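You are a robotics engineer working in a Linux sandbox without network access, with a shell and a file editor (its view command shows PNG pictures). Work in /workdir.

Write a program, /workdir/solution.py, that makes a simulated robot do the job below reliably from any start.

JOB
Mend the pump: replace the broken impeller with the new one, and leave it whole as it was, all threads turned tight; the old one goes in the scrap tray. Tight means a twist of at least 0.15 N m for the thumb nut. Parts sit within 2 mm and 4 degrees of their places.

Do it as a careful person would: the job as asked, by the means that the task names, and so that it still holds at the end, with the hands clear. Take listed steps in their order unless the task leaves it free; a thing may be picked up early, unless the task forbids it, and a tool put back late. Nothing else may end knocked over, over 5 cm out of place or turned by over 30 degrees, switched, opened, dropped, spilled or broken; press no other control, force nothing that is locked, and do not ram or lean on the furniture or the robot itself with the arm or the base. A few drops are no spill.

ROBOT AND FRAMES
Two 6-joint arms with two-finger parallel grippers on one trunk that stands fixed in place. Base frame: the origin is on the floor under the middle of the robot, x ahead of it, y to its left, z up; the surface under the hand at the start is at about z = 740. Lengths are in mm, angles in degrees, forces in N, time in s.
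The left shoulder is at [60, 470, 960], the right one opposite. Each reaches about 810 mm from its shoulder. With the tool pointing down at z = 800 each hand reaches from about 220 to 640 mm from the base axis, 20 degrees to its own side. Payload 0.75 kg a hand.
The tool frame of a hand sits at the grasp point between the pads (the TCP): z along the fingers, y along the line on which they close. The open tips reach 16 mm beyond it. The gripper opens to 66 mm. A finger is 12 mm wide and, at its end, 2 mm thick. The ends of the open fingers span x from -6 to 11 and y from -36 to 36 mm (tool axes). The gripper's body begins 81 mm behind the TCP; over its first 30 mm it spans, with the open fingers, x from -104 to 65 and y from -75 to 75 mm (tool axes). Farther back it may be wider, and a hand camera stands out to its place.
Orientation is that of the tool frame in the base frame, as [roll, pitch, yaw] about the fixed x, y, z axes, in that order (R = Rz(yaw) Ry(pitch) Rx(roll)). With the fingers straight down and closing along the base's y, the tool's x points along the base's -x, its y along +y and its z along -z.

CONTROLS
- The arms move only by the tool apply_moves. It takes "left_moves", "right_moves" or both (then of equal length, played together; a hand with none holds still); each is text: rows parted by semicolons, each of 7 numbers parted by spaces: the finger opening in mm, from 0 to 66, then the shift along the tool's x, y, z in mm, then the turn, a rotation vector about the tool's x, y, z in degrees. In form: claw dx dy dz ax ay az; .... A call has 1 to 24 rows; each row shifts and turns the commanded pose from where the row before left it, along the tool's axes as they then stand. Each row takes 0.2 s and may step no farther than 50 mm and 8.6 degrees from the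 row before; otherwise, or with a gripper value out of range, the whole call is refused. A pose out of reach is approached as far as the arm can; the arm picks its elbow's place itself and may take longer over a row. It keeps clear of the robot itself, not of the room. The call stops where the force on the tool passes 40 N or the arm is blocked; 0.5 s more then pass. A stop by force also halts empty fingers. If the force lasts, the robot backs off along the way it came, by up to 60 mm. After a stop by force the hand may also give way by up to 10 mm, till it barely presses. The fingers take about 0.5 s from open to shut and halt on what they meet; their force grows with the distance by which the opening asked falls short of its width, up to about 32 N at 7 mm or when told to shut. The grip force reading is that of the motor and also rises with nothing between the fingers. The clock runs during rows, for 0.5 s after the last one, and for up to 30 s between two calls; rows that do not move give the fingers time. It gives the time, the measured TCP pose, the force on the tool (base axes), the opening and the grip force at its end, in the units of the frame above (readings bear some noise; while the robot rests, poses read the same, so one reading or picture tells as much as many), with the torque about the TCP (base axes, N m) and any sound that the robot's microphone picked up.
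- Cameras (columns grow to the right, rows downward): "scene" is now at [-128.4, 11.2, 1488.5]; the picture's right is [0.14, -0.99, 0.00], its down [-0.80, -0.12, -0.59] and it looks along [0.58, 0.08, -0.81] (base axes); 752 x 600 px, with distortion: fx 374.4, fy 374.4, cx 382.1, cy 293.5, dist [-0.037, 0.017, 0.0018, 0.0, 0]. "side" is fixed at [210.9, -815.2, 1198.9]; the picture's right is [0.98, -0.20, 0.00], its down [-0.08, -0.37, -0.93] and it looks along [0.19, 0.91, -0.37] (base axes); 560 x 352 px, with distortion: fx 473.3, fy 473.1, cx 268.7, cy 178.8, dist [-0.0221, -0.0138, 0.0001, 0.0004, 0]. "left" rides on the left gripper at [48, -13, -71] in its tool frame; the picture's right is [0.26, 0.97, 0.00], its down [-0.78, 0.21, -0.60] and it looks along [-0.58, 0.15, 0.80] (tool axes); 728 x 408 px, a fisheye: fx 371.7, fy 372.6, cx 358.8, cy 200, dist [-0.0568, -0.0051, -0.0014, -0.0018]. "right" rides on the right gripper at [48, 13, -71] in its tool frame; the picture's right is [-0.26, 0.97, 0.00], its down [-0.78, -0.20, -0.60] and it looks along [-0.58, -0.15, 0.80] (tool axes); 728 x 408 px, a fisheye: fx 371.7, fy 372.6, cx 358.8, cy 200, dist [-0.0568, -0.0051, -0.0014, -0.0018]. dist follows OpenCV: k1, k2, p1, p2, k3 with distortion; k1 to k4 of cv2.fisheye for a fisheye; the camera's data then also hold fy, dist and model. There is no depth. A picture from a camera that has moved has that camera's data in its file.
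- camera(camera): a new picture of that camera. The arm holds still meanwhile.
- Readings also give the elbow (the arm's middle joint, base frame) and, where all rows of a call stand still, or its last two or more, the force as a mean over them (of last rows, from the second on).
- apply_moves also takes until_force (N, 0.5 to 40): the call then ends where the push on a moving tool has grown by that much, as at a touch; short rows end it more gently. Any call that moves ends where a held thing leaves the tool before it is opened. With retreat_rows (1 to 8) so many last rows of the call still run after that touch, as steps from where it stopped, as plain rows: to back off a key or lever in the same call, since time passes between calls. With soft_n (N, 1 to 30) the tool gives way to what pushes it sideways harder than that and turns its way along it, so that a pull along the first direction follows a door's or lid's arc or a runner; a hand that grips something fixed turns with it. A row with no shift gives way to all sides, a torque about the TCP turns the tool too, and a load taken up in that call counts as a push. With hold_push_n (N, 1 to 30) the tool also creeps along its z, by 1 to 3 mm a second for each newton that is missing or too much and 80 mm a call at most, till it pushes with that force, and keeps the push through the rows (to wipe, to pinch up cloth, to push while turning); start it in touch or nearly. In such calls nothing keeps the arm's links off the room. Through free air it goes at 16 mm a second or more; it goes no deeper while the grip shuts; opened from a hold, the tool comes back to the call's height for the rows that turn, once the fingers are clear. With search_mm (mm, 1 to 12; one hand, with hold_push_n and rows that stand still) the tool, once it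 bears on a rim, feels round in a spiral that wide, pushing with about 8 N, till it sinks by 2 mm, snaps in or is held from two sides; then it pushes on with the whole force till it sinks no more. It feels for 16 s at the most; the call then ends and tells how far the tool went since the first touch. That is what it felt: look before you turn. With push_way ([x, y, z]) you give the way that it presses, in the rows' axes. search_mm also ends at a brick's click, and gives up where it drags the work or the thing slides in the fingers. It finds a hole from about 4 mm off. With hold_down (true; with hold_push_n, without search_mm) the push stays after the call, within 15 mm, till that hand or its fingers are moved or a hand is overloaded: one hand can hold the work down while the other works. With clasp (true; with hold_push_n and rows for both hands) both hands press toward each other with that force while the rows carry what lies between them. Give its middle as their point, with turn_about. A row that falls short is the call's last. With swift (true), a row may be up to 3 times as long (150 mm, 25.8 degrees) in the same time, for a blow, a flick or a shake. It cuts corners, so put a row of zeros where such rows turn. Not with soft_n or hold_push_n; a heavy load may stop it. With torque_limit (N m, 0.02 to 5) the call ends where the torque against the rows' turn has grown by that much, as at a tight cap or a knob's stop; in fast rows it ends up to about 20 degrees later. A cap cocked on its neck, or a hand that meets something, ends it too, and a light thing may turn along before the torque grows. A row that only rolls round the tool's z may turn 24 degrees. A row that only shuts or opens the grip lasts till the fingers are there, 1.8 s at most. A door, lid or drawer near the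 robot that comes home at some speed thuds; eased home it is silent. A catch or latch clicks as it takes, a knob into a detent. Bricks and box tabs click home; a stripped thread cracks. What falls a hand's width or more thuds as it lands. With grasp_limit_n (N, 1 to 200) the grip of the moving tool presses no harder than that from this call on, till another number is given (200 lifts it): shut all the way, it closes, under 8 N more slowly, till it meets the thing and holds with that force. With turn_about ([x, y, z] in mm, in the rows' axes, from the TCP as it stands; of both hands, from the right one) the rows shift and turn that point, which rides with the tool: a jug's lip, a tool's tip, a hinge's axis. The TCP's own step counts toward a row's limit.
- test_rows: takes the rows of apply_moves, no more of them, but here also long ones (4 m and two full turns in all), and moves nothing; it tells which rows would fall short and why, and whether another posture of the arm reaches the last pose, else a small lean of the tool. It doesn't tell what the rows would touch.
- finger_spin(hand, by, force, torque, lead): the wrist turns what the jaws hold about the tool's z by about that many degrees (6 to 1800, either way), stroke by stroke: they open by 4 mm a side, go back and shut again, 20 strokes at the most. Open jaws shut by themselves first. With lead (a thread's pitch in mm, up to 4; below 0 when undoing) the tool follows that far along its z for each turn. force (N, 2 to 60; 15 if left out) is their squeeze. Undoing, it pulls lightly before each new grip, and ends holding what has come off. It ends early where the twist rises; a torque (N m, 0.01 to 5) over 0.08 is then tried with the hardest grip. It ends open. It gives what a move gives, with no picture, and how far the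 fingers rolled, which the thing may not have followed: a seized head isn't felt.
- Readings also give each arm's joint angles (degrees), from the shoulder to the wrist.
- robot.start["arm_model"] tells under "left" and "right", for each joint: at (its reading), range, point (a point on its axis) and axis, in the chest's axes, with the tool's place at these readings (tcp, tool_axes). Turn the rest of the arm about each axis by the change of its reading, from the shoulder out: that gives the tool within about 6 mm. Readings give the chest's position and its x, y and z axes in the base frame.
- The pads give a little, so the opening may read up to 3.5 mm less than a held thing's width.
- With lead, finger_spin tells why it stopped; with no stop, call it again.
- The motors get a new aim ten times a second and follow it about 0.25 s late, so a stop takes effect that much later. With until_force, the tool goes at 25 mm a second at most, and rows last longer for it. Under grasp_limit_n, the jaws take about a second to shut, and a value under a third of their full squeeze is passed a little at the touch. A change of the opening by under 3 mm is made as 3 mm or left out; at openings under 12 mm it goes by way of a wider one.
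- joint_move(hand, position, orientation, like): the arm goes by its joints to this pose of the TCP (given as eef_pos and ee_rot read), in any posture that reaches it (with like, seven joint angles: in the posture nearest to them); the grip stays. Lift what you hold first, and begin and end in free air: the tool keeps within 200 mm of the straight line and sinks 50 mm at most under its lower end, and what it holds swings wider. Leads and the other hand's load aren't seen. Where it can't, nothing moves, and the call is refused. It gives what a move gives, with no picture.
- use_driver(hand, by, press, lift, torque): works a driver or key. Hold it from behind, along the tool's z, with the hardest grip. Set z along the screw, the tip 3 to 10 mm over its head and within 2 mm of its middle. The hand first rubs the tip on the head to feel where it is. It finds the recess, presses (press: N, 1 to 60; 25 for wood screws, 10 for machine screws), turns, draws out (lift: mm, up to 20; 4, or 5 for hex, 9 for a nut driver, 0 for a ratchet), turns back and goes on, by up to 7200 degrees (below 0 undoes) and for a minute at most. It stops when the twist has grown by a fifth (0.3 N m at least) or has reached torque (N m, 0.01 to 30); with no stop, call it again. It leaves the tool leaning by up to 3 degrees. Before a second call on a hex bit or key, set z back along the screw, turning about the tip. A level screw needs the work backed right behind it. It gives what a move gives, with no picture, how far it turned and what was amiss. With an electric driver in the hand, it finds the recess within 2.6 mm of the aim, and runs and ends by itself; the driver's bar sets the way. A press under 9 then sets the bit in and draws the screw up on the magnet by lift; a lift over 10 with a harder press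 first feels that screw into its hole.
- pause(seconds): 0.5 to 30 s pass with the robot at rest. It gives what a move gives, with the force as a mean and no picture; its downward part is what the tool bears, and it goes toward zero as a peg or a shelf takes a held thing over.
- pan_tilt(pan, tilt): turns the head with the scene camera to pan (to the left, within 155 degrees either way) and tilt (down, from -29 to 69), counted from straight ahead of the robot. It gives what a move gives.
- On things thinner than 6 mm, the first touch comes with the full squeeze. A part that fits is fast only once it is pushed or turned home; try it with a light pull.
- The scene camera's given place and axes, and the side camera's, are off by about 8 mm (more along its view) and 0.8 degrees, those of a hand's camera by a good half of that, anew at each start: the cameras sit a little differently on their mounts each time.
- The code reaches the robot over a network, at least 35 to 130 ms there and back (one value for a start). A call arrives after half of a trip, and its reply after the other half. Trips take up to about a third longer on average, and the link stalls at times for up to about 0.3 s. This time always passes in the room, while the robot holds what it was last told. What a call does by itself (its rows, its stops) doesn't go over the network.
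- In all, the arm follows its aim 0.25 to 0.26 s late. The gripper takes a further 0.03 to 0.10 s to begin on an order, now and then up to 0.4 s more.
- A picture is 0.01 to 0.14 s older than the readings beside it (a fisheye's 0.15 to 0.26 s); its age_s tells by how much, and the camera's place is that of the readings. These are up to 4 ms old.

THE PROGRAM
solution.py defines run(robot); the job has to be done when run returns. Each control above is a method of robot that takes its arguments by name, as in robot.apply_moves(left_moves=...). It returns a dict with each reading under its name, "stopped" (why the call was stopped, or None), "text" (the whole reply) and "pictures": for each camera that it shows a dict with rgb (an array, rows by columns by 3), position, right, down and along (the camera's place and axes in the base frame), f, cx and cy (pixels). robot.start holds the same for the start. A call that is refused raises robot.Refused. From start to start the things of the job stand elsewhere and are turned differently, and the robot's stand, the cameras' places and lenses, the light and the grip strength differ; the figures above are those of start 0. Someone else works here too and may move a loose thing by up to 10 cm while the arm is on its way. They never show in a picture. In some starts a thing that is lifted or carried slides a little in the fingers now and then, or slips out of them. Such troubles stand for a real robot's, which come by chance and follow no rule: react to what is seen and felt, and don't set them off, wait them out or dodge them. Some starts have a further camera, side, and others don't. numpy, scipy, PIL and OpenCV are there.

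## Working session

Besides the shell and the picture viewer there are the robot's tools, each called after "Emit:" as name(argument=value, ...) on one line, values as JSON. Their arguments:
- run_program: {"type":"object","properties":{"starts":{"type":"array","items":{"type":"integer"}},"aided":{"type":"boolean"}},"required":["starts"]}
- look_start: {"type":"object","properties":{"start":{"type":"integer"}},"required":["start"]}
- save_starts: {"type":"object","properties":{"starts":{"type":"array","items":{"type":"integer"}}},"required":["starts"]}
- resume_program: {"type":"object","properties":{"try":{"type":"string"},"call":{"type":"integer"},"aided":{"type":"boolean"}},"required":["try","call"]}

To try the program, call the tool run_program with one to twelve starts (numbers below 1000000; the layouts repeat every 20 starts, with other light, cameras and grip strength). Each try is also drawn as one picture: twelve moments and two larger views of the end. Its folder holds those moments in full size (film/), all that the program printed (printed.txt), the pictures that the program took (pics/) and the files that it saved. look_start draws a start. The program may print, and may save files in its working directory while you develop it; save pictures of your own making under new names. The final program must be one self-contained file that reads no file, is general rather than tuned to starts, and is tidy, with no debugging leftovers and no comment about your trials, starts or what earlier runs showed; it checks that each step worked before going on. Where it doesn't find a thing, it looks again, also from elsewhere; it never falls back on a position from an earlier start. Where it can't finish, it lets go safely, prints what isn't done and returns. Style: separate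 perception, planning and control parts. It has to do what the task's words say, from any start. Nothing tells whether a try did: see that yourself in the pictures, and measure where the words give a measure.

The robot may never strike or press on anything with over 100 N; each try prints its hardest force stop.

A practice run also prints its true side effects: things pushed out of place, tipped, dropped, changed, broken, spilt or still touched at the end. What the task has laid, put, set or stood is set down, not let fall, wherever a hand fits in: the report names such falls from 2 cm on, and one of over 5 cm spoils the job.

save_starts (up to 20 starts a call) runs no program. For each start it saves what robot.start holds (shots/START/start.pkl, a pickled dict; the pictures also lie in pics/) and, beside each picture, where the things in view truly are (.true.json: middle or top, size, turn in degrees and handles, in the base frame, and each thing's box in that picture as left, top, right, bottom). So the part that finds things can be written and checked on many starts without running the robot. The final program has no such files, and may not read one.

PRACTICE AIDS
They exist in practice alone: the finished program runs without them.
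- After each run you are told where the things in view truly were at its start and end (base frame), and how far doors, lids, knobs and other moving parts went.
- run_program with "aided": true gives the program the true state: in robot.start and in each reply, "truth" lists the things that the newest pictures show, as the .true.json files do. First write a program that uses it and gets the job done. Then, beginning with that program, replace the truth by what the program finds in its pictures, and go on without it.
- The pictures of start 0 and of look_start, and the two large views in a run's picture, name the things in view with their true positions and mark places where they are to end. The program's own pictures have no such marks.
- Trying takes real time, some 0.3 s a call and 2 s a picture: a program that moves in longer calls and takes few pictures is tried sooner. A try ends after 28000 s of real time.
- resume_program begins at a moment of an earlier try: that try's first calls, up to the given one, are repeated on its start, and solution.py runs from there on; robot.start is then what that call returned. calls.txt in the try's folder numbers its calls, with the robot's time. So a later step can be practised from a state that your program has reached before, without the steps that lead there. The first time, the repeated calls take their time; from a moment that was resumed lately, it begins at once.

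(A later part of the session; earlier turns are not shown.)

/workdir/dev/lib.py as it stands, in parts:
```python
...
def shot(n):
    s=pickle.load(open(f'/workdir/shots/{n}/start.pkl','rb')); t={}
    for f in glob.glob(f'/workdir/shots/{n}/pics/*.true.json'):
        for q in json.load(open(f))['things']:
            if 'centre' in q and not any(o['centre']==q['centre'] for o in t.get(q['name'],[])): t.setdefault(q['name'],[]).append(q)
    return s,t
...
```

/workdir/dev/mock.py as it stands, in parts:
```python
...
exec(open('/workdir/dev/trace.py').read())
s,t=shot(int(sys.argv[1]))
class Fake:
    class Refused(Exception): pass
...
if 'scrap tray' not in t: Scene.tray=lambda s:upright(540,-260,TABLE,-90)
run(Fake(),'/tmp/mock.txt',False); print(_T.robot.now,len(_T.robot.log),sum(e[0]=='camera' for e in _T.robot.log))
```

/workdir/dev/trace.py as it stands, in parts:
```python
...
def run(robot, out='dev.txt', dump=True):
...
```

```bash
cd /workdir && python3 - <<'EOF'
s=open('dev/mock.py').read()
s=s.replace("s,t=shot(int(sys.argv[1]))","s,t=shot(int(sys.argv[1]))\nif len(sys.argv)>2: exec(open(sys.argv[2]).read()); s['truth']=[q for v in t.values() for q in v]")
s=s.replace("run(Fake(),'/tmp/mock.txt',False)","run(Fake(),'/tmp/mock%s.txt'%sys.argv[1],False)")
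open('dev/mock.py','w').write(s)
EOF
(python3 dev/mock.py 3 dev/e17.py 2>&1 | tail -22 > /tmp/a.txt) & (python3 dev/mock.py 0 dev/e17.py 2>&1 | tail -16; python3 dev/mock.py 19 dev/e17.py 2>&1 | tail -16;) ; wait; cat /tmp/a.txt
```

```text
## prepare True
## nut True
## nut True
## nut True
Mishap: the held thing left the tool.
## cover off True
Mishap: the held thing left the tool.
## scrap True
Mishap: the held thing left the tool.
## new True
## cover on True
## nut on True
841.1999999999958 766 99
## prepare True
## nut True
## nut True
## nut True
## cover off True
## scrap True
Mishap: the held thing left the tool.
## new True
## cover on True
## nut on True
674.9999999999976 577 80
## prepare True
Mishap: the held thing left the tool.
## remove transit True
## mount transit True
## remove transit2 True
Mishap: the held thing left the tool.
## mount transit2 True
## remove hover True
Mishap: the held thing left the tool.
## mount hover True
Mishap: the held thing left the tool.
## remove lift True
## mount lift True
## remove head True
## mount head True
## remove side True
## mount side True
658.8999999999971 724 118
```

Emit:
run_program(starts=[40,41,59,58,49,48,43,46,47,52,53,57], aided=true)

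```text
start 40: the program ran to its end; ended at 2055 s after 1115 calls; force stops 0; side effects: none; picture: runs/041_start40/film.png
truly, at the start (base frame, mm): pump motor middle [335.0, 4.0, 784.0], turned -74.0 degrees; pump cover middle [347.0, 5.0, 835.0], turned -74.0 degrees; new impeller middle [309.0, 265.0, 757.0], turned 24.0 degrees; thumb nut middle [385.0, 18.0, 831.0], turned -74.0 degrees; thumb nut middle [301.0, 43.0, 831.0], turned -74.0 degrees; thumb nut middle [327.0, -47.0, 831.0], turned -74.0 degrees; broken impeller middle [334.0, 5.0, 822.0], turned -74.0 degrees; scrap tray top [509.0, -222.0, 744.0], turned 78.0 degrees; brown parts board middle [379.0, 227.0, 749.0], turned -91.0 degrees; scrap tray middle [509.0, -222.0, 755.0], turned -102.0 degrees; black plug middle [310.0, -418.0, 770.0], turned -90.0 degrees; green plug middle [348.0, -418.0, 770.0], turned -90.0 degrees; brown plug middle [386.0, -418.0, 770.0], turned -90.0 degrees; blue plug middle [424.0, -418.0, 770.0], turned -90.0 degrees; pump leaflet middle [718.0, -102.0, 873.0], turned -90.0 degrees
truly, at the end (base frame, mm): pump motor middle [334.0, 5.0, 784.0], turned -74.0 degrees; pump cover middle [244.0, -189.0, 762.0], turned -39.0 degrees; new impeller middle [309.0, 265.0, 757.0], turned 24.0 degrees; thumb nut middle [339.0, 154.0, 764.0], turned 68.0 degrees; thumb nut middle [464.0, 82.0, 758.0], turned 81.0 degrees; thumb nut middle [460.0, -78.0, 758.0], turned 66.0 degrees; broken impeller middle [333.0, 5.0, 822.0], turned -74.0 degrees; scrap tray top [509.0, -222.0, 744.0], turned 78.0 degrees; black plug middle [310.0, -418.0, 770.0], turned -90.0 degrees; green plug middle [348.0, -418.0, 770.0], turned -90.0 degrees; brown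 plug middle [386.0, -418.0, 770.0], turned -90.0 degrees; blue plug middle [424.0, -418.0, 770.0], turned -90.0 degrees; folded work shorts middle [412.0, 537.0, 764.0], turned -89.0 degrees; folded work shorts middle [403.0, 532.0, 748.0], turned -91.0 degrees; brown parts board middle [379.0, 227.0, 749.0], turned -91.0 degrees; scrap tray middle [509.0, -222.0, 755.0], turned -102.0 degrees
## prepare True
## nut True
## nut True
## nut True
Mishap: the held thing left the tool.
Mishap: the cover is nowhere to be seen.
Mishap: the cover is nowhere to be seen.
Mishap: the cover is nowhere to be seen.
Mishap: the cover is nowhere to be seen.
Mishap: the cover is nowhere to be seen.
Mishap: the cover is nowhere to be seen.
## cover off False

start 41: the program ran to its end; ended at 1037 s after 745 calls; force stops 0; side effects: impeller worn was dropped, not set down; picture: runs/041_start41/film.png
truly, at the start (base frame, mm): pump motor middle [314.0, 7.0, 784.0], turned -73.0 degrees; pump cover middle [326.0, 8.0, 835.0], turned -73.0 degrees; new impeller middle [368.0, 306.0, 757.0], turned -99.0 degrees; thumb nut middle [364.0, 22.0, 831.0], turned -73.0 degrees; thumb nut middle [279.0, 45.0, 831.0], turned -73.0 degrees; thumb nut middle [307.0, -45.0, 831.0], turned -73.0 degrees; broken impeller middle [313.0, 7.0, 822.0], turned -73.0 degrees; scrap tray top [339.0, -194.0, 744.0], turned 95.0 degrees; brown parts board middle [400.0, 240.0, 749.0], turned -90.0 degrees; scrap tray middle [339.0, -194.0, 755.0], turned -85.0 degrees; folded work shorts middle [412.0, 537.0, 764.0], turned -89.0 degrees; blue work shorts middle [714.0, 286.0, 774.0], its own corners (two of the hem, then the upper outer ends) [[668.0, 296.0, 741.0],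 [677.0, 167.0, 741.0], [781.0, 168.0, 745.0], [807.0, 316.0, 742.0]], the middle of its top edge [734.0, 210.0, 741.0], 18% lying open; folded work shorts middle [403.0, 532.0, 748.0], turned -91.0 degrees; black plug middle [310.0, -418.0, 770.0], turned -90.0 degrees; green plug middle [348.0, -418.0, 770.0], turned -90.0 degrees; brown plug middle [386.0, -418.0, 770.0], turned -90.0 degrees
truly, at the end (base frame, mm): pump motor middle [314.0, 7.0, 784.0], turned -73.0 degrees; pump cover middle [326.0, 9.0, 835.0], turned -73.0 degrees; new impeller middle [314.0, 7.0, 822.0], turned -60.0 degrees; thumb nut middle [440.0, 97.0, 758.0], turned 26.0 degrees; thumb nut middle [279.0, 45.0, 831.0], turned 44.0 degrees; thumb nut middle [458.0, -180.0, 758.0], turned -53.0 degrees; broken impeller middle [326.0, -159.0, 755.0], turned -72.0 degrees; scrap tray top [339.0, -194.0, 744.0], turned 95.0 degrees; green plug middle [348.0, -418.0, 770.0], turned -90.0 degrees; black plug middle [310.0, -418.0, 770.0], turned -90.0 degrees; brown plug middle [386.0, -418.0, 770.0], turned -90.0 degrees; blue plug middle [424.0, -418.0, 770.0], turned -90.0 degrees; folded work shorts middle [412.0, 537.0, 764.0], turned -89.0 degrees; folded work shorts middle [403.0, 532.0, 748.0], turned -91.0 degrees; brown parts board middle [400.0, 240.0, 749.0], turned -90.0 degrees; scrap tray middle [339.0, -194.0, 755.0], turned -85.0 degrees
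## prepare True
## nut True
## nut True
## nut True
Mishap: the held thing left the tool.
## cover off True
Mishap: the held thing left the tool.
## scrap True
Mishap: the held thing left the tool.
## new True
Mishap: the held thing left the tool.
## cover on True
## nut on True

start 59: the program ran to its end; ended at 1196 s after 870 calls; force stops 0; side effects: none; picture: runs/041_start59/film.png
truly, at the start (base frame, mm): pump motor middle [330.0, 19.0, 784.0], turned -69.0 degrees; pump cover middle [342.0, 21.0, 835.0], turned -69.0 degrees; new impeller middle [350.0, 251.0, 757.0], turned 156.0 degrees; thumb nut middle [379.0, 38.0, 831.0], turned -69.0 degrees; thumb nut middle [293.0, 55.0, 831.0], turned -69.0 degrees; thumb nut middle [327.0, -33.0, 831.0], turned -69.0 degrees; broken impeller middle [329.0, 20.0, 822.0], turned -69.0 degrees; scrap tray top [392.0, -194.0, 744.0], turned 126.0 degrees; scrap tray middle [392.0, -194.0, 755.0], turned -54.0 degrees; brown plug middle [386.0, -418.0, 770.0], turned -90.0 degrees; blue plug middle [424.0, -418.0, 770.0], turned -90.0 degrees; green plug middle [348.0, -418.0, 770.0], turned -90.0 degrees; pump leaflet middle [699.0, -88.0, 873.0], turned -90.0 degrees; black plug middle [310.0, -418.0, 770.0], turned -90.0 degrees; brown parts board middle [400.0, 240.0, 749.0], turned -90.0 degrees
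truly, at the end (base frame, mm): pump motor middle [331.0, 20.0, 784.0], turned -69.0 degrees; pump cover middle [343.0, 22.0, 835.0], turned -69.0 degrees; new impeller middle [331.0, 20.0, 822.0], turned 122.0 degrees; thumb nut middle [351.0, 166.0, 764.0], turned 104.0 degrees; thumb nut middle [293.0, 56.0, 831.0], turned 41.0 degrees; thumb nut middle [449.0, -73.0, 758.0], turned -148.0 degrees; broken impeller middle [393.0, -187.0, 755.0], turned -95.0 degrees; scrap tray top [392.0, -194.0, 744.0], turned 126.0 degrees; green plug middle [348.0, -418.0, 770.0], turned -90.0 degrees; black plug middle [310.0, -418.0, 770.0], turned -90.0 degrees; brown plug middle [386.0, -418.0, 770.0], turned -90.0 degrees; blue plug middle [424.0, -418.0, 770.0], turned -90.0 degrees; folded work shorts middle [412.0, 537.0, 764.0], turned -89.0 degrees; folded work shorts middle [402.0, 532.0, 748.0], turned -91.0 degrees; brown parts board middle [400.0, 240.0, 749.0], turned -90.0 degrees; scrap tray middle [392.0, -194.0, 755.0], turned -54.0 degrees
## prepare True
## nut True
## nut True
## nut True
## cover off True
## scrap True
Mishap: the held thing left the tool.
## new True
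Mishap: the left hand does not get to its place.
Mishap: the pump is not where it was.
## cover on True
## nut on True

start 58: the program ran to its end; ended at 1247 s after 898 calls; force stops 0; side effects: none; picture: runs/041_start58/film.png
truly, at the start (base frame, mm): pump motor middle [386.0, 67.0, 784.0], turned -104.0 degrees; pump cover middle [397.0, 62.0, 835.0], turned -104.0 degrees; new impeller middle [457.0, 346.0, 757.0], turned -71.0 degrees; thumb nut middle [436.0, 54.0, 831.0], turned -104.0 degrees; thumb nut middle [376.0, 118.0, 831.0], turned -104.0 degrees; thumb nut middle [353.0, 27.0, 831.0], turned -104.0 degrees; scrap tray top [328.0, -151.0, 744.0], turned 85.0 degrees; scrap tray middle [328.0, -151.0, 755.0], turned -95.0 degrees; brown parts board middle [399.0, 286.0, 749.0], turned -90.0 degrees; green plug middle [348.0, -368.0, 770.0], turned -90.0 degrees; black plug middle [310.0, -368.0, 770.0], turned -90.0 degrees; brown plug middle [386.0, -368.0, 770.0], turned -90.0 degrees; blue plug middle [424.0, -368.0, 770.0], turned -90.0 degrees; pump leaflet middle [706.0, -34.0, 873.0], turned -87.0 degrees; folded work shorts middle [412.0, 587.0, 764.0], turned -89.0 degrees; blue work shorts middle [714.0, 336.0, 774.0], its own corners (two of the hem, then the upper outer ends) [[668.0, 346.0, 741.0], [677.0, 217.0, 741.0], [781.0, 218.0, 745.0], [807.0, 366.0, 742.0]], the middle of its top edge [734.0, 260.0, 741.0], 18% lying open
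truly, at the end (base frame, mm): pump motor middle [386.0, 68.0, 784.0], turned -103.0 degrees; pump cover middle [397.0, 62.0, 835.0], turned -103.0 degrees; thumb nut middle [519.0, 140.0, 758.0], turned 40.0 degrees; thumb nut middle [375.0, 119.0, 831.0], turned 25.0 degrees; thumb nut middle [263.0, 150.0, 758.0], turned 48.0 degrees; broken impeller middle [328.0, -147.0, 755.0], turned -114.0 degrees; scrap tray top [328.0, -151.0, 744.0], turned 85.0 degrees; green plug middle [348.0, -368.0, 770.0], turned -90.0 degrees; black plug middle [310.0, -368.0, 770.0], turned -90.0 degrees; brown plug middle [386.0, -368.0, 770.0], turned -90.0 degrees; blue plug middle [424.0, -368.0, 770.0], turned -90.0 degrees; brown parts board middle [399.0, 286.0, 749.0], turned -90.0 degrees; folded work shorts middle [412.0, 587.0, 764.0], turned -89.0 degrees; folded work shorts middle [403.0, 582.0, 748.0], turned -91.0 degrees; scrap tray middle [328.0, -151.0, 755.0], turned -95.0 degrees
## prepare True
## nut True
## nut True
## nut True
Mishap: the held thing left the tool.
## cover off True
Mishap: the held thing left the tool.
## scrap True
Mishap: the held thing left the tool.
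## new True
## cover on True
## nut on True

start 49: the program ran to its end; ended at 1993 s after 1058 calls; force stops 0; side effects: impeller worn was dropped, not set down; picture: runs/041_start49/film.png
truly, at the start (base frame, mm): pump motor middle [387.0, -74.0, 784.0], turned -99.0 degrees; pump cover middle [399.0, -78.0, 835.0], turned -99.0 degrees; new impeller middle [453.0, 178.0, 757.0], turned -101.0 degrees; thumb nut middle [438.0, -82.0, 831.0], turned -99.0 degrees; thumb nut middle [373.0, -24.0, 831.0], turned -99.0 degrees; thumb nut middle [358.0, -117.0, 831.0], turned -99.0 degrees; broken impeller middle [386.0, -73.0, 822.0], turned -99.0 degrees; scrap tray top [503.0, -265.0, 744.0], turned 76.0 degrees; brown parts board middle [450.0, 140.0, 749.0], turned -90.0 degrees; scrap tray middle [503.0, -265.0, 755.0], turned -104.0 degrees; brown plug middle [436.0, -518.0, 770.0], turned -90.0 degrees; blue plug middle [474.0, -518.0, 770.0], turned -90.0 degrees; green plug middle [398.0, -518.0, 770.0], turned -90.0 degrees; black plug middle [360.0, -518.0, 770.0], turned -90.0 degrees; pump leaflet middle [715.0, -207.0, 873.0], turned -88.0 degrees
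truly, at the end (base frame, mm): pump motor middle [387.0, -74.0, 784.0], turned -99.0 degrees; pump cover middle [374.0, -390.0, 768.0], turned -134.0 degrees; new impeller middle [414.0, 19.0, 757.0], turned -73.0 degrees; thumb nut middle [312.0, -199.0, 758.0], turned -168.0 degrees; thumb nut middle [415.0, -220.0, 758.0], turned -10.0 degrees; thumb nut middle [519.0, -144.0, 758.0], turned 154.0 degrees; broken impeller middle [527.0, -243.0, 755.0], turned 136.0 degrees; scrap tray top [503.0, -265.0, 744.0], turned 76.0 degrees; black plug middle [360.0, -518.0, 770.0], turned -90.0 degrees; green plug middle [398.0, -518.0, 770.0], turned -90.0 degrees; brown plug middle [436.0, -518.0, 770.0], turned -90.0 degrees; folded work shorts middle [462.0, 437.0, 764.0], turned -89.0 degrees; blue plug middle [474.0, -518.0, 770.0], turned -90.0 degrees; folded work shorts middle [453.0, 432.0, 748.0], turned -91.0 degrees; scrap tray middle [503.0, -265.0, 755.0], turned -104.0 degrees; brown parts board middle [450.0, 140.0, 749.0], turned -90.0 degrees
## prepare True
## nut True
## nut True
## nut True
Mishap: the held thing left the tool.
## cover off True
Mishap: the held thing left the tool.
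## scrap True
Mishap: the held thing left the tool.
Mishap: the new impeller is nowhere to be seen.
Mishap: the new impeller is nowhere to be seen.
Mishap: the new impeller is nowhere to be seen.
Mishap: the new impeller is nowhere to be seen.
Mishap: the new impeller is nowhere to be seen.
Mishap: the new impeller is gone.
## new False

start 48: the program ran to its end; ended at 870 s after 568 calls; force stops 1, the hardest at 42 N; side effects: none; picture: runs/041_start48/film.png
truly, at the start (base frame, mm): pump motor middle [331.0, -42.0, 784.0], turned -100.0 degrees; pump cover middle [342.0, -47.0, 835.0], turned -100.0 degrees; new impeller middle [361.0, 206.0, 757.0], turned -154.0 degrees; thumb nut middle [382.0, -51.0, 831.0], turned -100.0 degrees; thumb nut middle [317.0, 8.0, 831.0], turned -100.0 degrees; thumb nut middle [301.0, -85.0, 831.0], turned -100.0 degrees; broken impeller middle [330.0, -41.0, 822.0], turned -100.0 degrees; scrap tray top [386.0, -234.0, 744.0], turned 93.0 degrees; scrap tray middle [386.0, -234.0, 755.0], turned -87.0 degrees; brown parts board middle [400.0, 190.0, 749.0], turned -90.0 degrees; green plug middle [348.0, -468.0, 770.0], turned -90.0 degrees; brown plug middle [386.0, -468.0, 770.0], turned -90.0 degrees; black plug middle [310.0, -468.0, 770.0], turned -90.0 degrees; blue plug middle [424.0, -468.0, 770.0], turned -90.0 degrees; pump leaflet middle [693.0, -158.0, 873.0], turned -88.0 degrees
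truly, at the end (base frame, mm): pump motor middle [330.0, -43.0, 784.0], turned -101.0 degrees; pump cover middle [481.0, 171.0, 773.0], turned -75.0 degrees; new impeller middle [347.0, 44.0, 758.0], turned -153.0 degrees; thumb nut middle [463.0, -111.0, 758.0], turned -86.0 degrees; thumb nut middle [451.0, 58.0, 758.0], turned 51.0 degrees; thumb nut middle [285.0, -185.0, 758.0], turned 36.0 degrees; broken impeller middle [392.0, -232.0, 755.0], turned -130.0 degrees; scrap tray top [389.0, -233.0, 744.0], turned 93.0 degrees; green plug middle [348.0, -468.0, 770.0], turned -90.0 degrees; black plug middle [310.0, -468.0, 770.0], turned -90.0 degrees; brown plug middle [386.0, -468.0, 770.0], turned -90.0 degrees; blue plug middle [424.0, -468.0, 770.0], turned -90.0 degrees; folded work shorts middle [412.0, 487.0, 764.0], turned -89.0 degrees; folded work shorts middle [403.0, 482.0, 748.0], turned -91.0 degrees; scrap tray middle [389.0, -233.0, 755.0], turned -87.0 degrees; brown parts board middle [400.0, 190.0, 749.0], turned -90.0 degrees
## prepare True
## nut True
## nut True
## nut True
## cover off True
Mishap: the right arm stopped: stopped in row 3 (right hand): the force on the tool passed its limit at 42 N (the readings are from after the stop); the commanded pose is now the measured one.
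## scrap True
Mishap: the held thing left the tool.
Mishap: the new impeller is gone.
Mishap: the new impeller is gone.
Mishap: the new impeller is gone.
Mishap: the new impeller is gone.
Mishap: the new impeller is gone.
Mishap: the new impeller is gone.
## new False

start 43: the program ran to its end; ended at 815 s after 540 calls; force stops 0; side effects: none; picture: runs/041_start43/film.png
truly, at the start (base frame, mm): pump motor middle [418.0, -97.0, 784.0], turned -117.0 degrees; pump cover middle [427.0, -105.0, 835.0], turned -117.0 degrees; new impeller middle [457.0, 161.0, 757.0], turned -102.0 degrees; thumb nut middle [464.0, -120.0, 831.0], turned -117.0 degrees; thumb nut middle [419.0, -45.0, 831.0], turned -117.0 degrees; thumb nut middle [377.0, -129.0, 831.0], turned -117.0 degrees; scrap tray top [333.0, -290.0, 744.0], turned 92.0 degrees; scrap tray middle [333.0, -290.0, 755.0], turned -88.0 degrees; brown parts board middle [400.0, 127.0, 749.0], turned -88.0 degrees; brown plug middle [386.0, -518.0, 770.0], turned -90.0 degrees; green plug middle [348.0, -518.0, 770.0], turned -90.0 degrees; blue plug middle [424.0, -518.0, 770.0], turned -90.0 degrees; black plug middle [310.0, -518.0, 770.0], turned -90.0 degrees; pump leaflet middle [682.0, -180.0, 873.0], turned -89.0 degrees
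truly, at the end (base frame, mm): pump motor middle [418.0, -97.0, 784.0], turned -117.0 degrees; pump cover middle [427.0, -104.0, 835.0], turned -117.0 degrees; new impeller middle [457.0, 161.0, 757.0], turned -102.0 degrees; thumb nut middle [464.0, -120.0, 831.0], turned -117.0 degrees; thumb nut middle [419.0, -45.0, 831.0], turned -117.0 degrees; thumb nut middle [319.0, -166.0, 758.0], turned 70.0 degrees; scrap tray top [333.0, -290.0, 744.0], turned 92.0 degrees; folded work shorts middle [412.0, 437.0, 764.0], turned -89.0 degrees; green plug middle [348.0, -518.0, 770.0], turned -90.0 degrees; black plug middle [310.0, -518.0, 770.0], turned -90.0 degrees; brown plug middle [386.0, -518.0, 770.0], turned -90.0 degrees; folded work shorts middle [402.0, 432.0, 748.0], turned -91.0 degrees; blue plug middle [424.0, -518.0, 770.0], turned -90.0 degrees; scrap tray middle [333.0, -290.0, 755.0], turned -88.0 degrees; brown parts board middle [400.0, 127.0, 749.0], turned -88.0 degrees
## prepare True
Mishap: the held thing left the tool.
## remove transit True
Mishap: the thumb nut is gone.
Mishap: the thumb nut is gone.
Mishap: the thumb nut is gone.
Mishap: the thumb nut is gone.
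Mishap: the thumb nut does not sit in the fingers.
## mount transit True
## remove transit2 True
Mishap: the held thing left the tool.
Mishap: it found no way there; nothing moved.
Mishap: it found no way there; nothing moved.
Mishap: it found no way there; nothing moved.
Mishap: it found no way there; nothing moved.
Mishap: it found no way there; nothing moved.
Mishap: it found no way there; nothing moved.
## mount transit2 False

start 46: the program ran to its end; ended at 1545 s after 1137 calls; force stops 0; side effects: none; picture: runs/041_start46/film.png
truly, at the start (base frame, mm): pump motor middle [369.0, 68.0, 784.0], turned -72.0 degrees; pump cover middle [381.0, 69.0, 835.0], turned -72.0 degrees; new impeller middle [507.0, 336.0, 757.0], turned -36.0 degrees; thumb nut middle [418.0, 84.0, 831.0], turned -72.0 degrees; thumb nut middle [333.0, 105.0, 831.0], turned -72.0 degrees; thumb nut middle [363.0, 16.0, 831.0], turned -72.0 degrees; broken impeller middle [368.0, 68.0, 822.0], turned -72.0 degrees; scrap tray top [427.0, -126.0, 744.0], turned 91.0 degrees; scrap tray middle [427.0, -126.0, 755.0], turned -89.0 degrees; brown parts board middle [450.0, 290.0, 749.0], turned -90.0 degrees; black plug middle [360.0, -368.0, 770.0], turned -90.0 degrees; green plug middle [398.0, -368.0, 770.0], turned -90.0 degrees; brown plug middle [436.0, -368.0, 770.0], turned -90.0 degrees; blue plug middle [474.0, -368.0, 770.0], turned -90.0 degrees; pump leaflet middle [723.0, -39.0, 873.0], turned -92.0 degrees
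truly, at the end (base frame, mm): pump motor middle [369.0, 68.0, 784.0], turned -72.0 degrees; pump cover middle [381.0, 70.0, 835.0], turned -72.0 degrees; new impeller middle [507.0, 336.0, 757.0], turned -36.0 degrees; thumb nut middle [418.0, 85.0, 831.0], turned -72.0 degrees; thumb nut middle [333.0, 106.0, 836.0], turned 99.0 degrees; thumb nut middle [363.0, 17.0, 831.0], turned -72.0 degrees; scrap tray top [427.0, -126.0, 744.0], turned 91.0 degrees; black plug middle [360.0, -368.0, 770.0], turned -90.0 degrees; green plug middle [398.0, -368.0, 770.0], turned -90.0 degrees; brown plug middle [436.0, -368.0, 770.0], turned -90.0 degrees; blue plug middle [474.0, -368.0, 770.0], turned -90.0 degrees; brown parts board middle [450.0, 290.0, 749.0], turned -90.0 degrees; folded work shorts middle [462.0, 587.0, 764.0], turned -89.0 degrees; folded work shorts middle [453.0, 582.0, 748.0], turned -91.0 degrees; scrap tray middle [427.0, -126.0, 755.0], turned -89.0 degrees
## prepare True
Mishap: the held thing left the tool.
## remove transit True
## mount transit True
## remove transit2 True
Mishap: the held thing left the tool.
## mount transit2 True
## remove side True
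The thumb nut does not stand where it was set down.
The thumb nut does not stand where it was set down.
Mishap: the thumb nut is gone.
Mishap: it found no way there; nothing moved.
Mishap: it found no way there; nothing moved.
## mount side True
Mishap: the held thing left the tool.
## remove lift True
## mount lift True
## remove hover True
Mishap: the held thing left the tool.
## mount hover True

start 47: the program ran to its end; ended at 712 s after 487 calls; force stops 5, the hardest at 62 N; side effects: none; picture: runs/041_start47/film.png
truly, at the start (base frame, mm): pump motor middle [425.0, -45.0, 784.0], turned -80.0 degrees; pump cover middle [437.0, -45.0, 835.0], turned -80.0 degrees; new impeller middle [485.0, 201.0, 757.0], turned -54.0 degrees; thumb nut middle [476.0, -36.0, 831.0], turned -80.0 degrees; thumb nut middle [395.0, -2.0, 831.0], turned -80.0 degrees; thumb nut middle [411.0, -95.0, 831.0], turned -80.0 degrees; scrap tray top [383.0, -234.0, 744.0], turned 106.0 degrees; brown parts board middle [450.0, 190.0, 749.0], turned -90.0 degrees; scrap tray middle [383.0, -234.0, 755.0], turned -74.0 degrees; black plug middle [360.0, -468.0, 770.0], turned -90.0 degrees; green plug middle [398.0, -468.0, 770.0], turned -90.0 degrees; brown plug middle [436.0, -468.0, 770.0], turned -90.0 degrees; blue plug middle [474.0, -468.0, 770.0], turned -90.0 degrees
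truly, at the end (base frame, mm): pump motor middle [424.0, -45.0, 784.0], turned -80.0 degrees; pump cover middle [437.0, -45.0, 836.0], turned -80.0 degrees; new impeller middle [485.0, 201.0, 757.0], turned -54.0 degrees; thumb nut middle [476.0, -36.0, 831.0], turned -35.0 degrees; thumb nut middle [395.0, -2.0, 831.0], turned -80.0 degrees; thumb nut middle [73.0, -155.0, 57.0], turned 71.0 degrees; scrap tray top [383.0, -234.0, 744.0], turned 106.0 degrees; black plug middle [360.0, -468.0, 770.0], turned -90.0 degrees; green plug middle [398.0, -468.0, 770.0], turned -90.0 degrees; brown plug middle [436.0, -468.0, 770.0], turned -90.0 degrees; blue plug middle [474.0, -468.0, 770.0], turned -90.0 degrees; folded work shorts middle [462.0, 487.0, 764.0], turned -89.0 degrees; folded work shorts middle [452.0, 482.0, 748.0], turned -91.0 degrees; scrap tray middle [383.0, -234.0, 755.0], turned -74.0 degrees; brown parts board middle [450.0, 190.0, 749.0], turned -90.0 degrees
## prepare True
Mishap: the held thing left the tool.
## remove lift True
## mount lift True
Mishap: the held thing left the tool.
## remove transit True
## mount transit True
## remove transit2 True
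Mishap: the held thing left the tool.
Mishap: the right arm stopped: stopped in row 5 (right hand): the force on the tool passed its limit at 58 N (the readings are from after the stop); the commanded pose is now the measured one.
Mishap: the right arm stopped: stopped (right hand): the force on the tool passed its limit at 47 N (the readings are from after the stop); the commanded pose is now the measured one.
Mishap: the right arm stopped: stopped (right hand): the force on the tool passed its limit at 62 N (the readings are from after the stop); the commanded pose is now the measured one.
Mishap: the right arm stopped: stopped (right hand): the force on the tool passed its limit at 44 N (the readings are from after the stop); the commanded pose is now the measured one.
Mishap: the thumb nut is gone.
Mishap: the right arm stopped: stopped in row 5 (right hand): the force on the tool passed its limit at 40 N (the readings are from after the stop); the commanded pose is now the measured one.
## mount transit2 False

start 52: the program ran to its end; ended at 1061 s after 743 calls; force stops 5, the hardest at 64 N; side effects: pump nut on the floor; picture: runs/041_start52/film.png
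truly, at the start (base frame, mm): pump motor middle [414.0, -94.0, 784.0], turned -99.0 degrees; pump cover middle [426.0, -98.0, 835.0], turned -99.0 degrees; new impeller middle [406.0, 178.0, 757.0], turned -178.0 degrees; thumb nut middle [466.0, -102.0, 831.0], turned -99.0 degrees; thumb nut middle [399.0, -44.0, 831.0], turned -99.0 degrees; thumb nut middle [385.0, -138.0, 831.0], turned -99.0 degrees; broken impeller middle [413.0, -93.0, 822.0], turned -99.0 degrees; scrap tray top [358.0, -281.0, 744.0], turned 98.0 degrees; brown parts board middle [398.0, 128.0, 749.0], turned -90.0 degrees; scrap tray middle [358.0, -281.0, 755.0], turned -82.0 degrees; green plug middle [348.0, -518.0, 770.0], turned -90.0 degrees; brown plug middle [386.0, -518.0, 770.0], turned -90.0 degrees; black plug middle [310.0, -518.0, 770.0], turned -90.0 degrees; blue plug middle [424.0, -518.0, 770.0], turned -90.0 degrees; pump leaflet middle [706.0, -207.0, 873.0], turned -91.0 degrees
truly, at the end (base frame, mm): pump motor middle [416.0, -118.0, 784.0], turned -88.0 degrees; pump cover middle [429.0, -119.0, 835.0], turned -88.0 degrees; new impeller middle [406.0, 178.0, 757.0], turned -178.0 degrees; thumb nut middle [468.0, -116.0, 831.0], turned -82.0 degrees; thumb nut middle [393.0, -71.0, 831.0], turned -88.0 degrees; thumb nut middle [179.0, -259.0, 18.0], turned 153.0 degrees; scrap tray top [358.0, -281.0, 744.0], turned 98.0 degrees; green plug middle [348.0, -518.0, 770.0], turned -90.0 degrees; black plug middle [310.0, -518.0, 770.0], turned -90.0 degrees; brown plug middle [386.0, -518.0, 770.0], turned -90.0 degrees; folded work shorts middle [412.0, 437.0, 764.0], turned -89.0 degrees; blue plug middle [424.0, -518.0, 770.0], turned -90.0 degrees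; folded work shorts middle [403.0, 432.0, 748.0], turned -91.0 degrees; scrap tray middle [358.0, -281.0, 755.0], turned -82.0 degrees; brown parts board middle [398.0, 128.0, 749.0], turned -90.0 degrees
## prepare True
Mishap: the held thing left the tool.
## remove lift True
## mount lift True
## remove head True
The thumb nut does not stand where it was set down.
Mishap: the thumb nut is gone.
## mount head True
## remove transit2 True
Mishap: the held thing left the tool.
Mishap: the right arm stopped: stopped (right hand): the force on the tool passed its limit at 50 N (the readings are from after the stop); the commanded pose is now the measured one.
Mishap: the right arm stopped: stopped (right hand): the force on the tool passed its limit at 64 N (the readings are from after the stop); the commanded pose is now the measured one.
Mishap: the right arm stopped: stopped in row 5 (right hand): the force on the tool passed its limit at 47 N (the readings are from after the stop); the commanded pose is now the measured one.
Mishap: the right arm stopped: stopped (right hand): the force on the tool passed its limit at 42 N (the readings are from after the stop); the commanded pose is now the measured one.
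Mishap: the right arm stopped: stopped in row 3 (right hand): the force on the tool passed its limit at 40 N (the readings are from after the stop); the commanded pose is now the measured one.
Mishap: the thumb nut is gone.
## mount transit2 False

start 53: the program ran to its end; ended at 1679 s after 1274 calls; force stops 0; side effects: none; picture: runs/041_start53/film.png
truly, at the start (base frame, mm): pump motor middle [422.0, 57.0, 784.0], turned -122.0 degrees; pump cover middle [431.0, 48.0, 835.0], turned -122.0 degrees; new impeller middle [513.0, 314.0, 757.0], turned -173.0 degrees; thumb nut middle [466.0, 29.0, 831.0], turned -122.0 degrees; thumb nut middle [428.0, 108.0, 831.0], turned -122.0 degrees; thumb nut middle [378.0, 28.0, 831.0], turned -122.0 degrees; scrap tray top [404.0, -144.0, 744.0], turned 99.0 degrees; brown parts board middle [445.0, 279.0, 749.0], turned -89.0 degrees; scrap tray middle [404.0, -144.0, 755.0], turned -81.0 degrees; black plug middle [360.0, -368.0, 770.0], turned -90.0 degrees; green plug middle [398.0, -368.0, 770.0], turned -90.0 degrees; brown plug middle [436.0, -368.0, 770.0], turned -90.0 degrees; blue plug middle [474.0, -368.0, 770.0], turned -90.0 degrees; pump leaflet middle [742.0, -46.0, 873.0], turned -89.0 degrees; blue work shorts middle [764.0, 336.0, 774.0], its own corners (two of the hem, then the upper outer ends) [[718.0, 347.0, 741.0], [727.0, 217.0, 741.0], [831.0, 218.0, 745.0], [857.0, 366.0, 742.0]], the middle of its top edge [784.0, 261.0, 741.0], 18% lying open; folded work shorts middle [462.0, 587.0, 764.0], turned -89.0 degrees
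truly, at the end (base frame, mm): pump motor middle [431.0, 55.0, 784.0], turned -126.0 degrees; pump cover middle [439.0, 46.0, 835.0], turned -126.0 degrees; new impeller middle [523.0, 308.0, 757.0], turned -148.0 degrees; thumb nut middle [473.0, 24.0, 831.0], turned -126.0 degrees; thumb nut middle [441.0, 106.0, 836.0], turned 81.0 degrees; thumb nut middle [385.0, 30.0, 831.0], turned -126.0 degrees; scrap tray top [404.0, -144.0, 744.0], turned 99.0 degrees; black plug middle [360.0, -368.0, 770.0], turned -90.0 degrees; green plug middle [398.0, -368.0, 770.0], turned -90.0 degrees; brown plug middle [436.0, -368.0, 770.0], turned -90.0 degrees; blue plug middle [474.0, -368.0, 770.0], turned -90.0 degrees; brown parts board middle [446.0, 278.0, 749.0], turned -89.0 degrees; folded work shorts middle [462.0, 587.0, 764.0], turned -89.0 degrees; folded work shorts middle [452.0, 582.0, 748.0], turned -91.0 degrees; scrap tray middle [404.0, -144.0, 755.0], turned -81.0 degrees
## prepare True
## remove transit2 True
Mishap: the held thing left the tool.
## mount transit2 True
Mishap: the held thing left the tool.
## remove transit True
The thumb nut does not stand where it was set down.
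The thumb nut does not stand where it was set down.
Mishap: the fingers did not close on the thumb nut.
## mount transit True
Mishap: the held thing left the tool.
Mishap: the left arm stopped: stopped in row 8 (left hand): the held thing left the tool; the commanded pose is now the measured one.
Mishap: the left arm stopped: stopped in row 8 (left hand): the held thing left the tool; the commanded pose is now the measured one.
## remove lift True
## mount lift True
## remove side True
The thumb nut does not stand where it was set down.
Mishap: the fingers did not close on the thumb nut.
## mount side True
## remove head True
The thumb nut does not stand where it was set down.
## mount head True

start 57: the program ran to its end; ended at 714 s after 526 calls; force stops 0; side effects: none; picture: runs/041_start57/film.png
truly, at the start (base frame, mm): pump motor middle [356.0, -40.0, 784.0], turned -58.0 degrees; pump cover middle [368.0, -35.0, 835.0], turned -58.0 degrees; new impeller middle [428.0, 222.0, 757.0], turned -15.0 degrees; thumb nut middle [401.0, -12.0, 831.0], turned -58.0 degrees; thumb nut middle [313.0, -11.0, 831.0], turned -58.0 degrees; thumb nut middle [363.0, -91.0, 831.0], turned -58.0 degrees; broken impeller middle [355.0, -39.0, 822.0], turned -58.0 degrees; scrap tray top [434.0, -239.0, 744.0], turned 95.0 degrees; brown parts board middle [391.0, 181.0, 749.0], turned -91.0 degrees; scrap tray middle [434.0, -239.0, 755.0], turned -85.0 degrees
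truly, at the end (base frame, mm): pump motor middle [356.0, -40.0, 784.0], turned -58.0 degrees; pump cover middle [368.0, -36.0, 835.0], turned -58.0 degrees; new impeller middle [428.0, 222.0, 757.0], turned -15.0 degrees; thumb nut middle [400.0, -13.0, 831.0], turned -58.0 degrees; thumb nut middle [313.0, -12.0, 831.0], turned -58.0 degrees; thumb nut middle [346.0, -199.0, 751.0], turned -115.0 degrees; broken impeller middle [355.0, -40.0, 822.0], turned -58.0 degrees; scrap tray top [434.0, -239.0, 744.0], turned 95.0 degrees; green plug middle [348.0, -468.0, 770.0], turned -90.0 degrees; black plug middle [310.0, -468.0, 770.0], turned -90.0 degrees; brown plug middle [386.0, -468.0, 770.0], turned -90.0 degrees; blue plug middle [424.0, -468.0, 770.0], turned -90.0 degrees; folded work shorts middle [412.0, 487.0, 764.0], turned -89.0 degrees; folded work shorts middle [403.0, 482.0, 748.0], turned -91.0 degrees; scrap tray middle [434.0, -239.0, 755.0], turned -85.0 degrees; brown parts board middle [391.0, 181.0, 749.0], turned -91.0 degrees
## prepare True
Mishap: the held thing left the tool.
## remove transit True
## mount transit True
Mishap: the held thing left the tool.
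## remove lift True
## mount lift True
## remove side True
Mishap: it found no way there; nothing moved.
Mishap: it found no way there; nothing moved.
Mishap: it found no way there; nothing moved.
Mishap: it found no way there; nothing moved.
Mishap: it found no way there; nothing moved.
Mishap: it found no way there; nothing moved.
Mishap: it found no way there; nothing moved.
## mount side False
```

```bash
cd /workdir
cat > dev/tr.sh <<'EOF'
#!/bin/bash
# tr.sh RUN from to [width]
awk -v a=$2 -v b=$3 '$1>=a && $1<=b' /workdir/runs/$1/dev.txt | grep -vE "stroke>|see_standing>|plan_sweep" | cut -c1-${4:-190}
EOF
chmod +x dev/tr.sh; grep -n "##" runs/041_start47/dev.txt | cut -c1-120; grep "##" runs/041_start52/dev.txt | cut -c1-120
```

```text
1:   0    0  ## BEGIN prepare
16:  40   49  ## RESULT prepare True 49 s
17:  40   49  ## BEGIN remove lift
47: 100  153    ## SLIP thumb nut (409.0 -91.0 860.4 y-79.2 t2.1)
78: 161  224  ## RESULT remove lift True 175 s
79: 161  224  ## BEGIN mount lift
110: 212  279  ## RESULT mount lift True 56 s
111: 212  279  ## BEGIN remove transit
124: 236  309    ## SLIP thumb nut (340.3 -117.2 886.9 y-79.3 t0.5)
135: 252  329  ## RESULT remove transit True 49 s
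136: 252  329  ## BEGIN mount transit
171: 307  386  ## RESULT mount transit True 57 s
172: 307  386  ## BEGIN remove transit2
190: 340  423  ## RESULT remove transit2 True 37 s
191: 340  423  ## BEGIN mount transit2
204: 363  452    ## SLIP thumb nut (353.9 -108.9 887.4 y0.0 t0.7)
266: 477  699  ## RESULT mount transit2 False 276 s
269: 486  712  ## end ('pump mot', [424, -45, 784], 0) ('pump cov', [437, -45, 836], 0) ('new impe', [485, 201, 757], 0)
   0    0  ## BEGIN prepare
  42   49  ## RESULT prepare True 49 s
  42   49  ## BEGIN remove lift
 119  175    ## SLIP thumb nut (381.8 -140.8 861.3 y-99.1 t0.8)
 184  249  ## RESULT remove lift True 200 s
 184  249  ## BEGIN mount lift
 262  328  ## RESULT mount lift True 79 s
 262  328  ## BEGIN remove head
 296  366  ## RESULT remove head True 38 s
 371  468  ## tipped ('pump mot', [414, -94, 784], 0) ('pump cov', [426, -98, 835], 0) ('new impe', [406, 178, 757], 0) 
 371  468  ## BEGIN mount head
 531  689  ## RESULT mount head True 221 s
 531  689  ## BEGIN remove transit2
 564  727  ## RESULT remove transit2 True 38 s
 564  727  ## BEGIN mount transit2
 587  757    ## SLIP thumb nut (365.8 -143.4 885.9 y-89.9 t0.6)
 733 1046  ## RESULT mount transit2 False 318 s
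 742 1061  ## end ('pump mot', [416, -118, 784], 0) ('pump cov', [429, -119, 835], 0) ('new impe', [406, 178, 757], 0) (
```

```bash
cd /workdir && dev/tr.sh 041_start47 363 480 200
```

```text
 363  452    ## SLIP thumb nut (353.9 -108.9 887.4 y0.0 t0.7)
 364  454    !! None heard: thud, thud
 364  454  recover ***** the held thing left the tool
 366  457   grip> p [ 330.3  403.9 1016.8] F [-0.1 -0.6  0.8] tw -0.02 gap 66.0
 368  459   grip> p [379.4 -98.1 918. ] F [-4.9 -4.1  0.3] tw 0.05 gap 30.5
 369  460   find_lost thumb nut
 373  463    sight_loose> True thumb nut at (411.4 -88.9 818.0 y-79.3 t0.0) -> (404.9 -60.7 762.4 y-26.6 t80.6) true [476, -37, 831] y-80 t0
 373  463  mount ===== thumb nut
 376  476   sight_loose> True thumb nut at (404.9 -60.7 762.4 y-26.6 t80.6) -> (403.8 -60.6 762.6 y-26.6 t80.5) true [395, -3, 831] y-80 t0
 376  476   take thumb nut right h154 l12 c115.3
 378  487    !! stopped in row 5 (right hand): the force on the tool passed its limit 
 378  487  recover ***** the right arm stopped: stopped in row 5 (right hand): the force on the tool passed its limit at 58 N (the readings are from after the stop); the commanded pose is now the meas
 380  489   grip> p [ 330.3  403.9 1016.8] F [-0.2 -0.4  0.9] tw -0.03 gap 66.0
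 382  491   grip> p [431.2 -75.9 857. ] F [ 4.1  3.1 -2.9] tw -0.03 gap 43.2
 383  493  mount ===== thumb nut
 387  501   sight_loose> True thumb nut at (403.8 -60.6 762.6 y-26.6 t80.5) -> (409.0 -51.3 761.0 y-26.6 t80.3) true [395, -3, 831] y-80 t0
 387  501   take thumb nut right h154 l12 c117.7
 392  514    !! stopped (right hand): the force on the tool passed its limit at 47 N (
 392  514  recover ***** the right arm stopped: stopped (right hand): the force on the tool passed its limit at 47 N (the readings are from after the stop); the commanded pose is now the measured one
 394  516   grip> p [ 330.3  403.9 1016.8] F [0.2 0.2 0.4] tw 0.03 gap 66.0
 396  518   grip> p [417.8 -35.2 845. ] F [3.3 4.  1.5] tw -0.01 gap 46.5
 397  520  mount ===== thumb nut
 402  530   sight_loose> True thumb nut at (409.0 -51.3 761.0 y-26.6 t80.3) -> (421.0 -81.0 790.5 y-180.0 t179.5) true [395, -3, 831] y-80 t0
 402  530   take thumb nut right h75 l24 c31.2
 406  540    !! stopped (right hand): the force on the tool passed its limit at 62 N (
 406  540  recover ***** the right arm stopped: stopped (right hand): the force on the tool passed its limit at 62 N (the readings are from after the stop); the commanded pose is now the measured one
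 408  542   grip> p [ 330.3  403.9 1016.8] F [-0.7  0.7 -0.4] tw 0.01 gap 66.0
 410  544   grip> p [412.1 -58.8 845.6] F [-2.4 -1.1  0.8] tw 0.00 gap 42.5
 411  546  mount ===== thumb nut
 416  555   sight_loose> False thumb nut at (421.0 -81.0 790.5 y-180.0 t179.5) -> (421.0 -81.0 790.5 y-180.0 t179.5) true [476, -37, 831] y-80 t0
 416  555   search thumb nut
 424  573    sight_loose> False thumb nut at (449.3 2.8 754.5 y0.0 t0.0) -> (421.0 -81.0 790.5 y-180.0 t179.5) true [476, -37, 831] y-80 t0
 430  590    sight_loose> False thumb nut at (545.6 -35.4 740.0 y0.0 t0.0) -> (421.0 -81.0 790.5 y-180.0 t179.5) true [476, -37, 831] y-80 t0
 445  611    sight_loose> True thumb nut at (481.0 -81.0 754.5 y0.0 t0.0) -> (482.0 -70.6 763.2 y130.0 t80.8) true [476, -37, 831] y-80 t0
 445  611   take thumb nut right h130 l24 c98.5
 450  630    !! stopped (right hand): the force on the tool passed its limit at 44 N (
 450  630  recover ***** the right arm stopped: stopped (right hand): the force on the tool passed its limit at 44 N (the readings are from after the stop); the commanded pose is now the measured one
 452  632   grip> p [ 327.7  397.9 1016.6] F [ 0.1 -0.3  0.8] tw -0.08 gap 46.0
 454  634   grip> p [466.1 -33.5 857.6] F [2.5 2.9 0.8] tw -0.07 gap 42.5
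 455  636  mount ===== thumb nut
 459  644   sight_loose> True thumb nut at (482.0 -70.6 763.2 y130.0 t80.8) -> (479.8 -49.8 747.4 y-60.9 t80.9) true [476, -37, 831] y-66 t0
 459  644   take thumb nut right h119 l24 c30.0
 464  660    settle> n1 [-0.2 -1.9 -2.6] reach 573
 466  661    sight_loose> False thumb nut at (479.8 -49.8 747.4 y-60.9 t80.9) -> (479.8 -49.8 747.4 y-60.9 t80.9) true [476, -36, 831] y-66 t0
 466  661  recover ***** the thumb nut is gone
 468  672   grip> p [ 327.9  399.  1016.6] F [0.9 1.  0.4] tw 0.03 gap 56.0
 470  674   grip> p [493.4 -80.8 770.1] F [-6.8 -5.4  1.4] tw -0.07 gap 45.5
 471  676  mount ===== thumb nut
 475  684   sight_loose> True thumb nut at (479.8 -49.8 747.4 y-60.9 t80.9) -> (482.3 -64.2 762.0 y136.3 t80.8) true [476, -36, 831] y-66 t0
 475  684   take thumb nut right h136 l12 c119.0
 477  699    !! stopped in row 5 (right hand): the force on the tool passed its limit 
 477  699  ## RESULT mount transit2 False 276 s
 479  702  grip> p [ 327.5  398.4 1016.4] F [ 0.8 -0.6 -0.2] tw -0.03 gap 66.0
```

```bash
cd /workdir && dev/tr.sh 041_start52 587 690 200
```

```text
 587  757    ## SLIP thumb nut (365.8 -143.4 885.9 y-89.9 t0.6)
 588  760    !! None heard: thud
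 588  760  recover ***** the held thing left the tool
 590  762   grip> p [ 329.6  400.7 1019.8] F [ 0.6 -0.7  0.8] tw -0.04 gap 46.2
 592  765   grip> p [ 392.7 -134.8  917. ] F [2.6 3.3 1. ] tw 0.08 gap 30.1
 593  767   find_lost thumb nut
 597  770    sight_loose> True thumb nut at (382.8 -140.5 818.0 y-99.2 t0.0) -> (402.0 -122.3 740.3 y-0.0 t0.0) true [465, -102, 831] y-99 t0
 597  770  mount ===== thumb nut
 600  784   sight_loose> True thumb nut at (402.0 -122.3 740.3 y-0.0 t0.0) -> (393.3 -133.1 740.3 y-0.0 t0.0) true [465, -102, 831] y-99 t0
 600  784   take thumb nut right h55 l20 c56.0
 604  796    !! stopped (right hand): the force on the tool passed its limit at 50 N (
 604  796  recover ***** the right arm stopped: stopped (right hand): the force on the tool passed its limit at 50 N (the readings are from after the stop); the commanded pose is now the measured one
 606  799   grip> p [ 329.9  401.7 1020. ] F [0.  0.4 0. ] tw 0.01 gap 56.3
 608  801   grip> p [ 392.  -131.8  815. ] F [-1.5 -1.   0.8] tw 0.08 gap 46.2
 609  803  mount ===== thumb nut
 614  812   sight_loose> True thumb nut at (393.3 -133.1 740.3 y-0.0 t0.0) -> (395.3 -130.1 740.6 y-0.0 t0.0) true [465, -102, 831] y-99 t0
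 614  812   take thumb nut right h65 l0 c61.0
 619  830    !! stopped (right hand): the force on the tool passed its limit at 64 N (
 619  830  recover ***** the right arm stopped: stopped (right hand): the force on the tool passed its limit at 64 N (the readings are from after the stop); the commanded pose is now the measured one
 621  832   grip> p [ 330.3  402.2 1020.2] F [ 0.2  0.2 -0.1] tw 0.02 gap 66.1
 623  834   grip> p [ 386.2 -116.9  841.5] F [-4.6 -5.3  0.3] tw 0.03 gap 43.0
 624  836  mount ===== thumb nut
 629  843   sight_loose> False thumb nut at (395.3 -130.1 740.6 y-0.0 t0.0) -> (395.3 -130.1 740.6 y-0.0 t0.0) true [465, -102, 831] y-99 t0
 629  843   search thumb nut
 636  860    sight_loose> False thumb nut at (459.7 -53.0 754.5 y0.0 t0.0) -> (395.3 -130.1 740.6 y-0.0 t0.0) true [465, -102, 831] y-99 t0
 640  876    sight_loose> False thumb nut at (540.8 -119.8 740.0 y0.0 t0.0) -> (395.3 -130.1 740.6 y-0.0 t0.0) true [465, -102, 831] y-99 t0
 655  896    sight_loose> True thumb nut at (455.3 -130.1 754.5 y0.0 t0.0) -> (447.3 -150.1 762.6 y111.5 t81.1) true [465, -102, 831] y-99 t0
 655  896   take thumb nut right h112 l12 c79.7
 657  908    !! stopped in row 5 (right hand): the force on the tool passed its limit 
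 657  908  recover ***** the right arm stopped: stopped in row 5 (right hand): the force on the tool passed its limit at 47 N (the readings are from after the stop); the commanded pose is now the meas
 659  910   grip> p [ 330.4  402.2 1020.3] F [-0.4  0.2  0.5] tw 0.00 gap 66.1
 661  913   grip> p [ 440.6 -117.   856.7] F [-4.7 -3.6  1. ] tw 0.04 gap 42.0
 662  915  mount ===== thumb nut
 666  922   sight_loose> False thumb nut at (447.3 -150.1 762.6 y111.5 t81.1) -> (447.3 -150.1 762.6 y111.5 t81.1) true [465, -102, 831] y-98 t0
 666  922   search thumb nut
 673  938    sight_loose> False thumb nut at (463.3 -56.6 754.5 y0.0 t0.0) -> (447.3 -150.1 762.6 y111.5 t81.1) true [465, -102, 831] y-98 t0
 677  951    sight_loose> False thumb nut at (543.8 -123.1 740.0 y0.0 t0.0) -> (447.3 -150.1 762.6 y111.5 t81.1) true [465, -102, 831] y-98 t0
```

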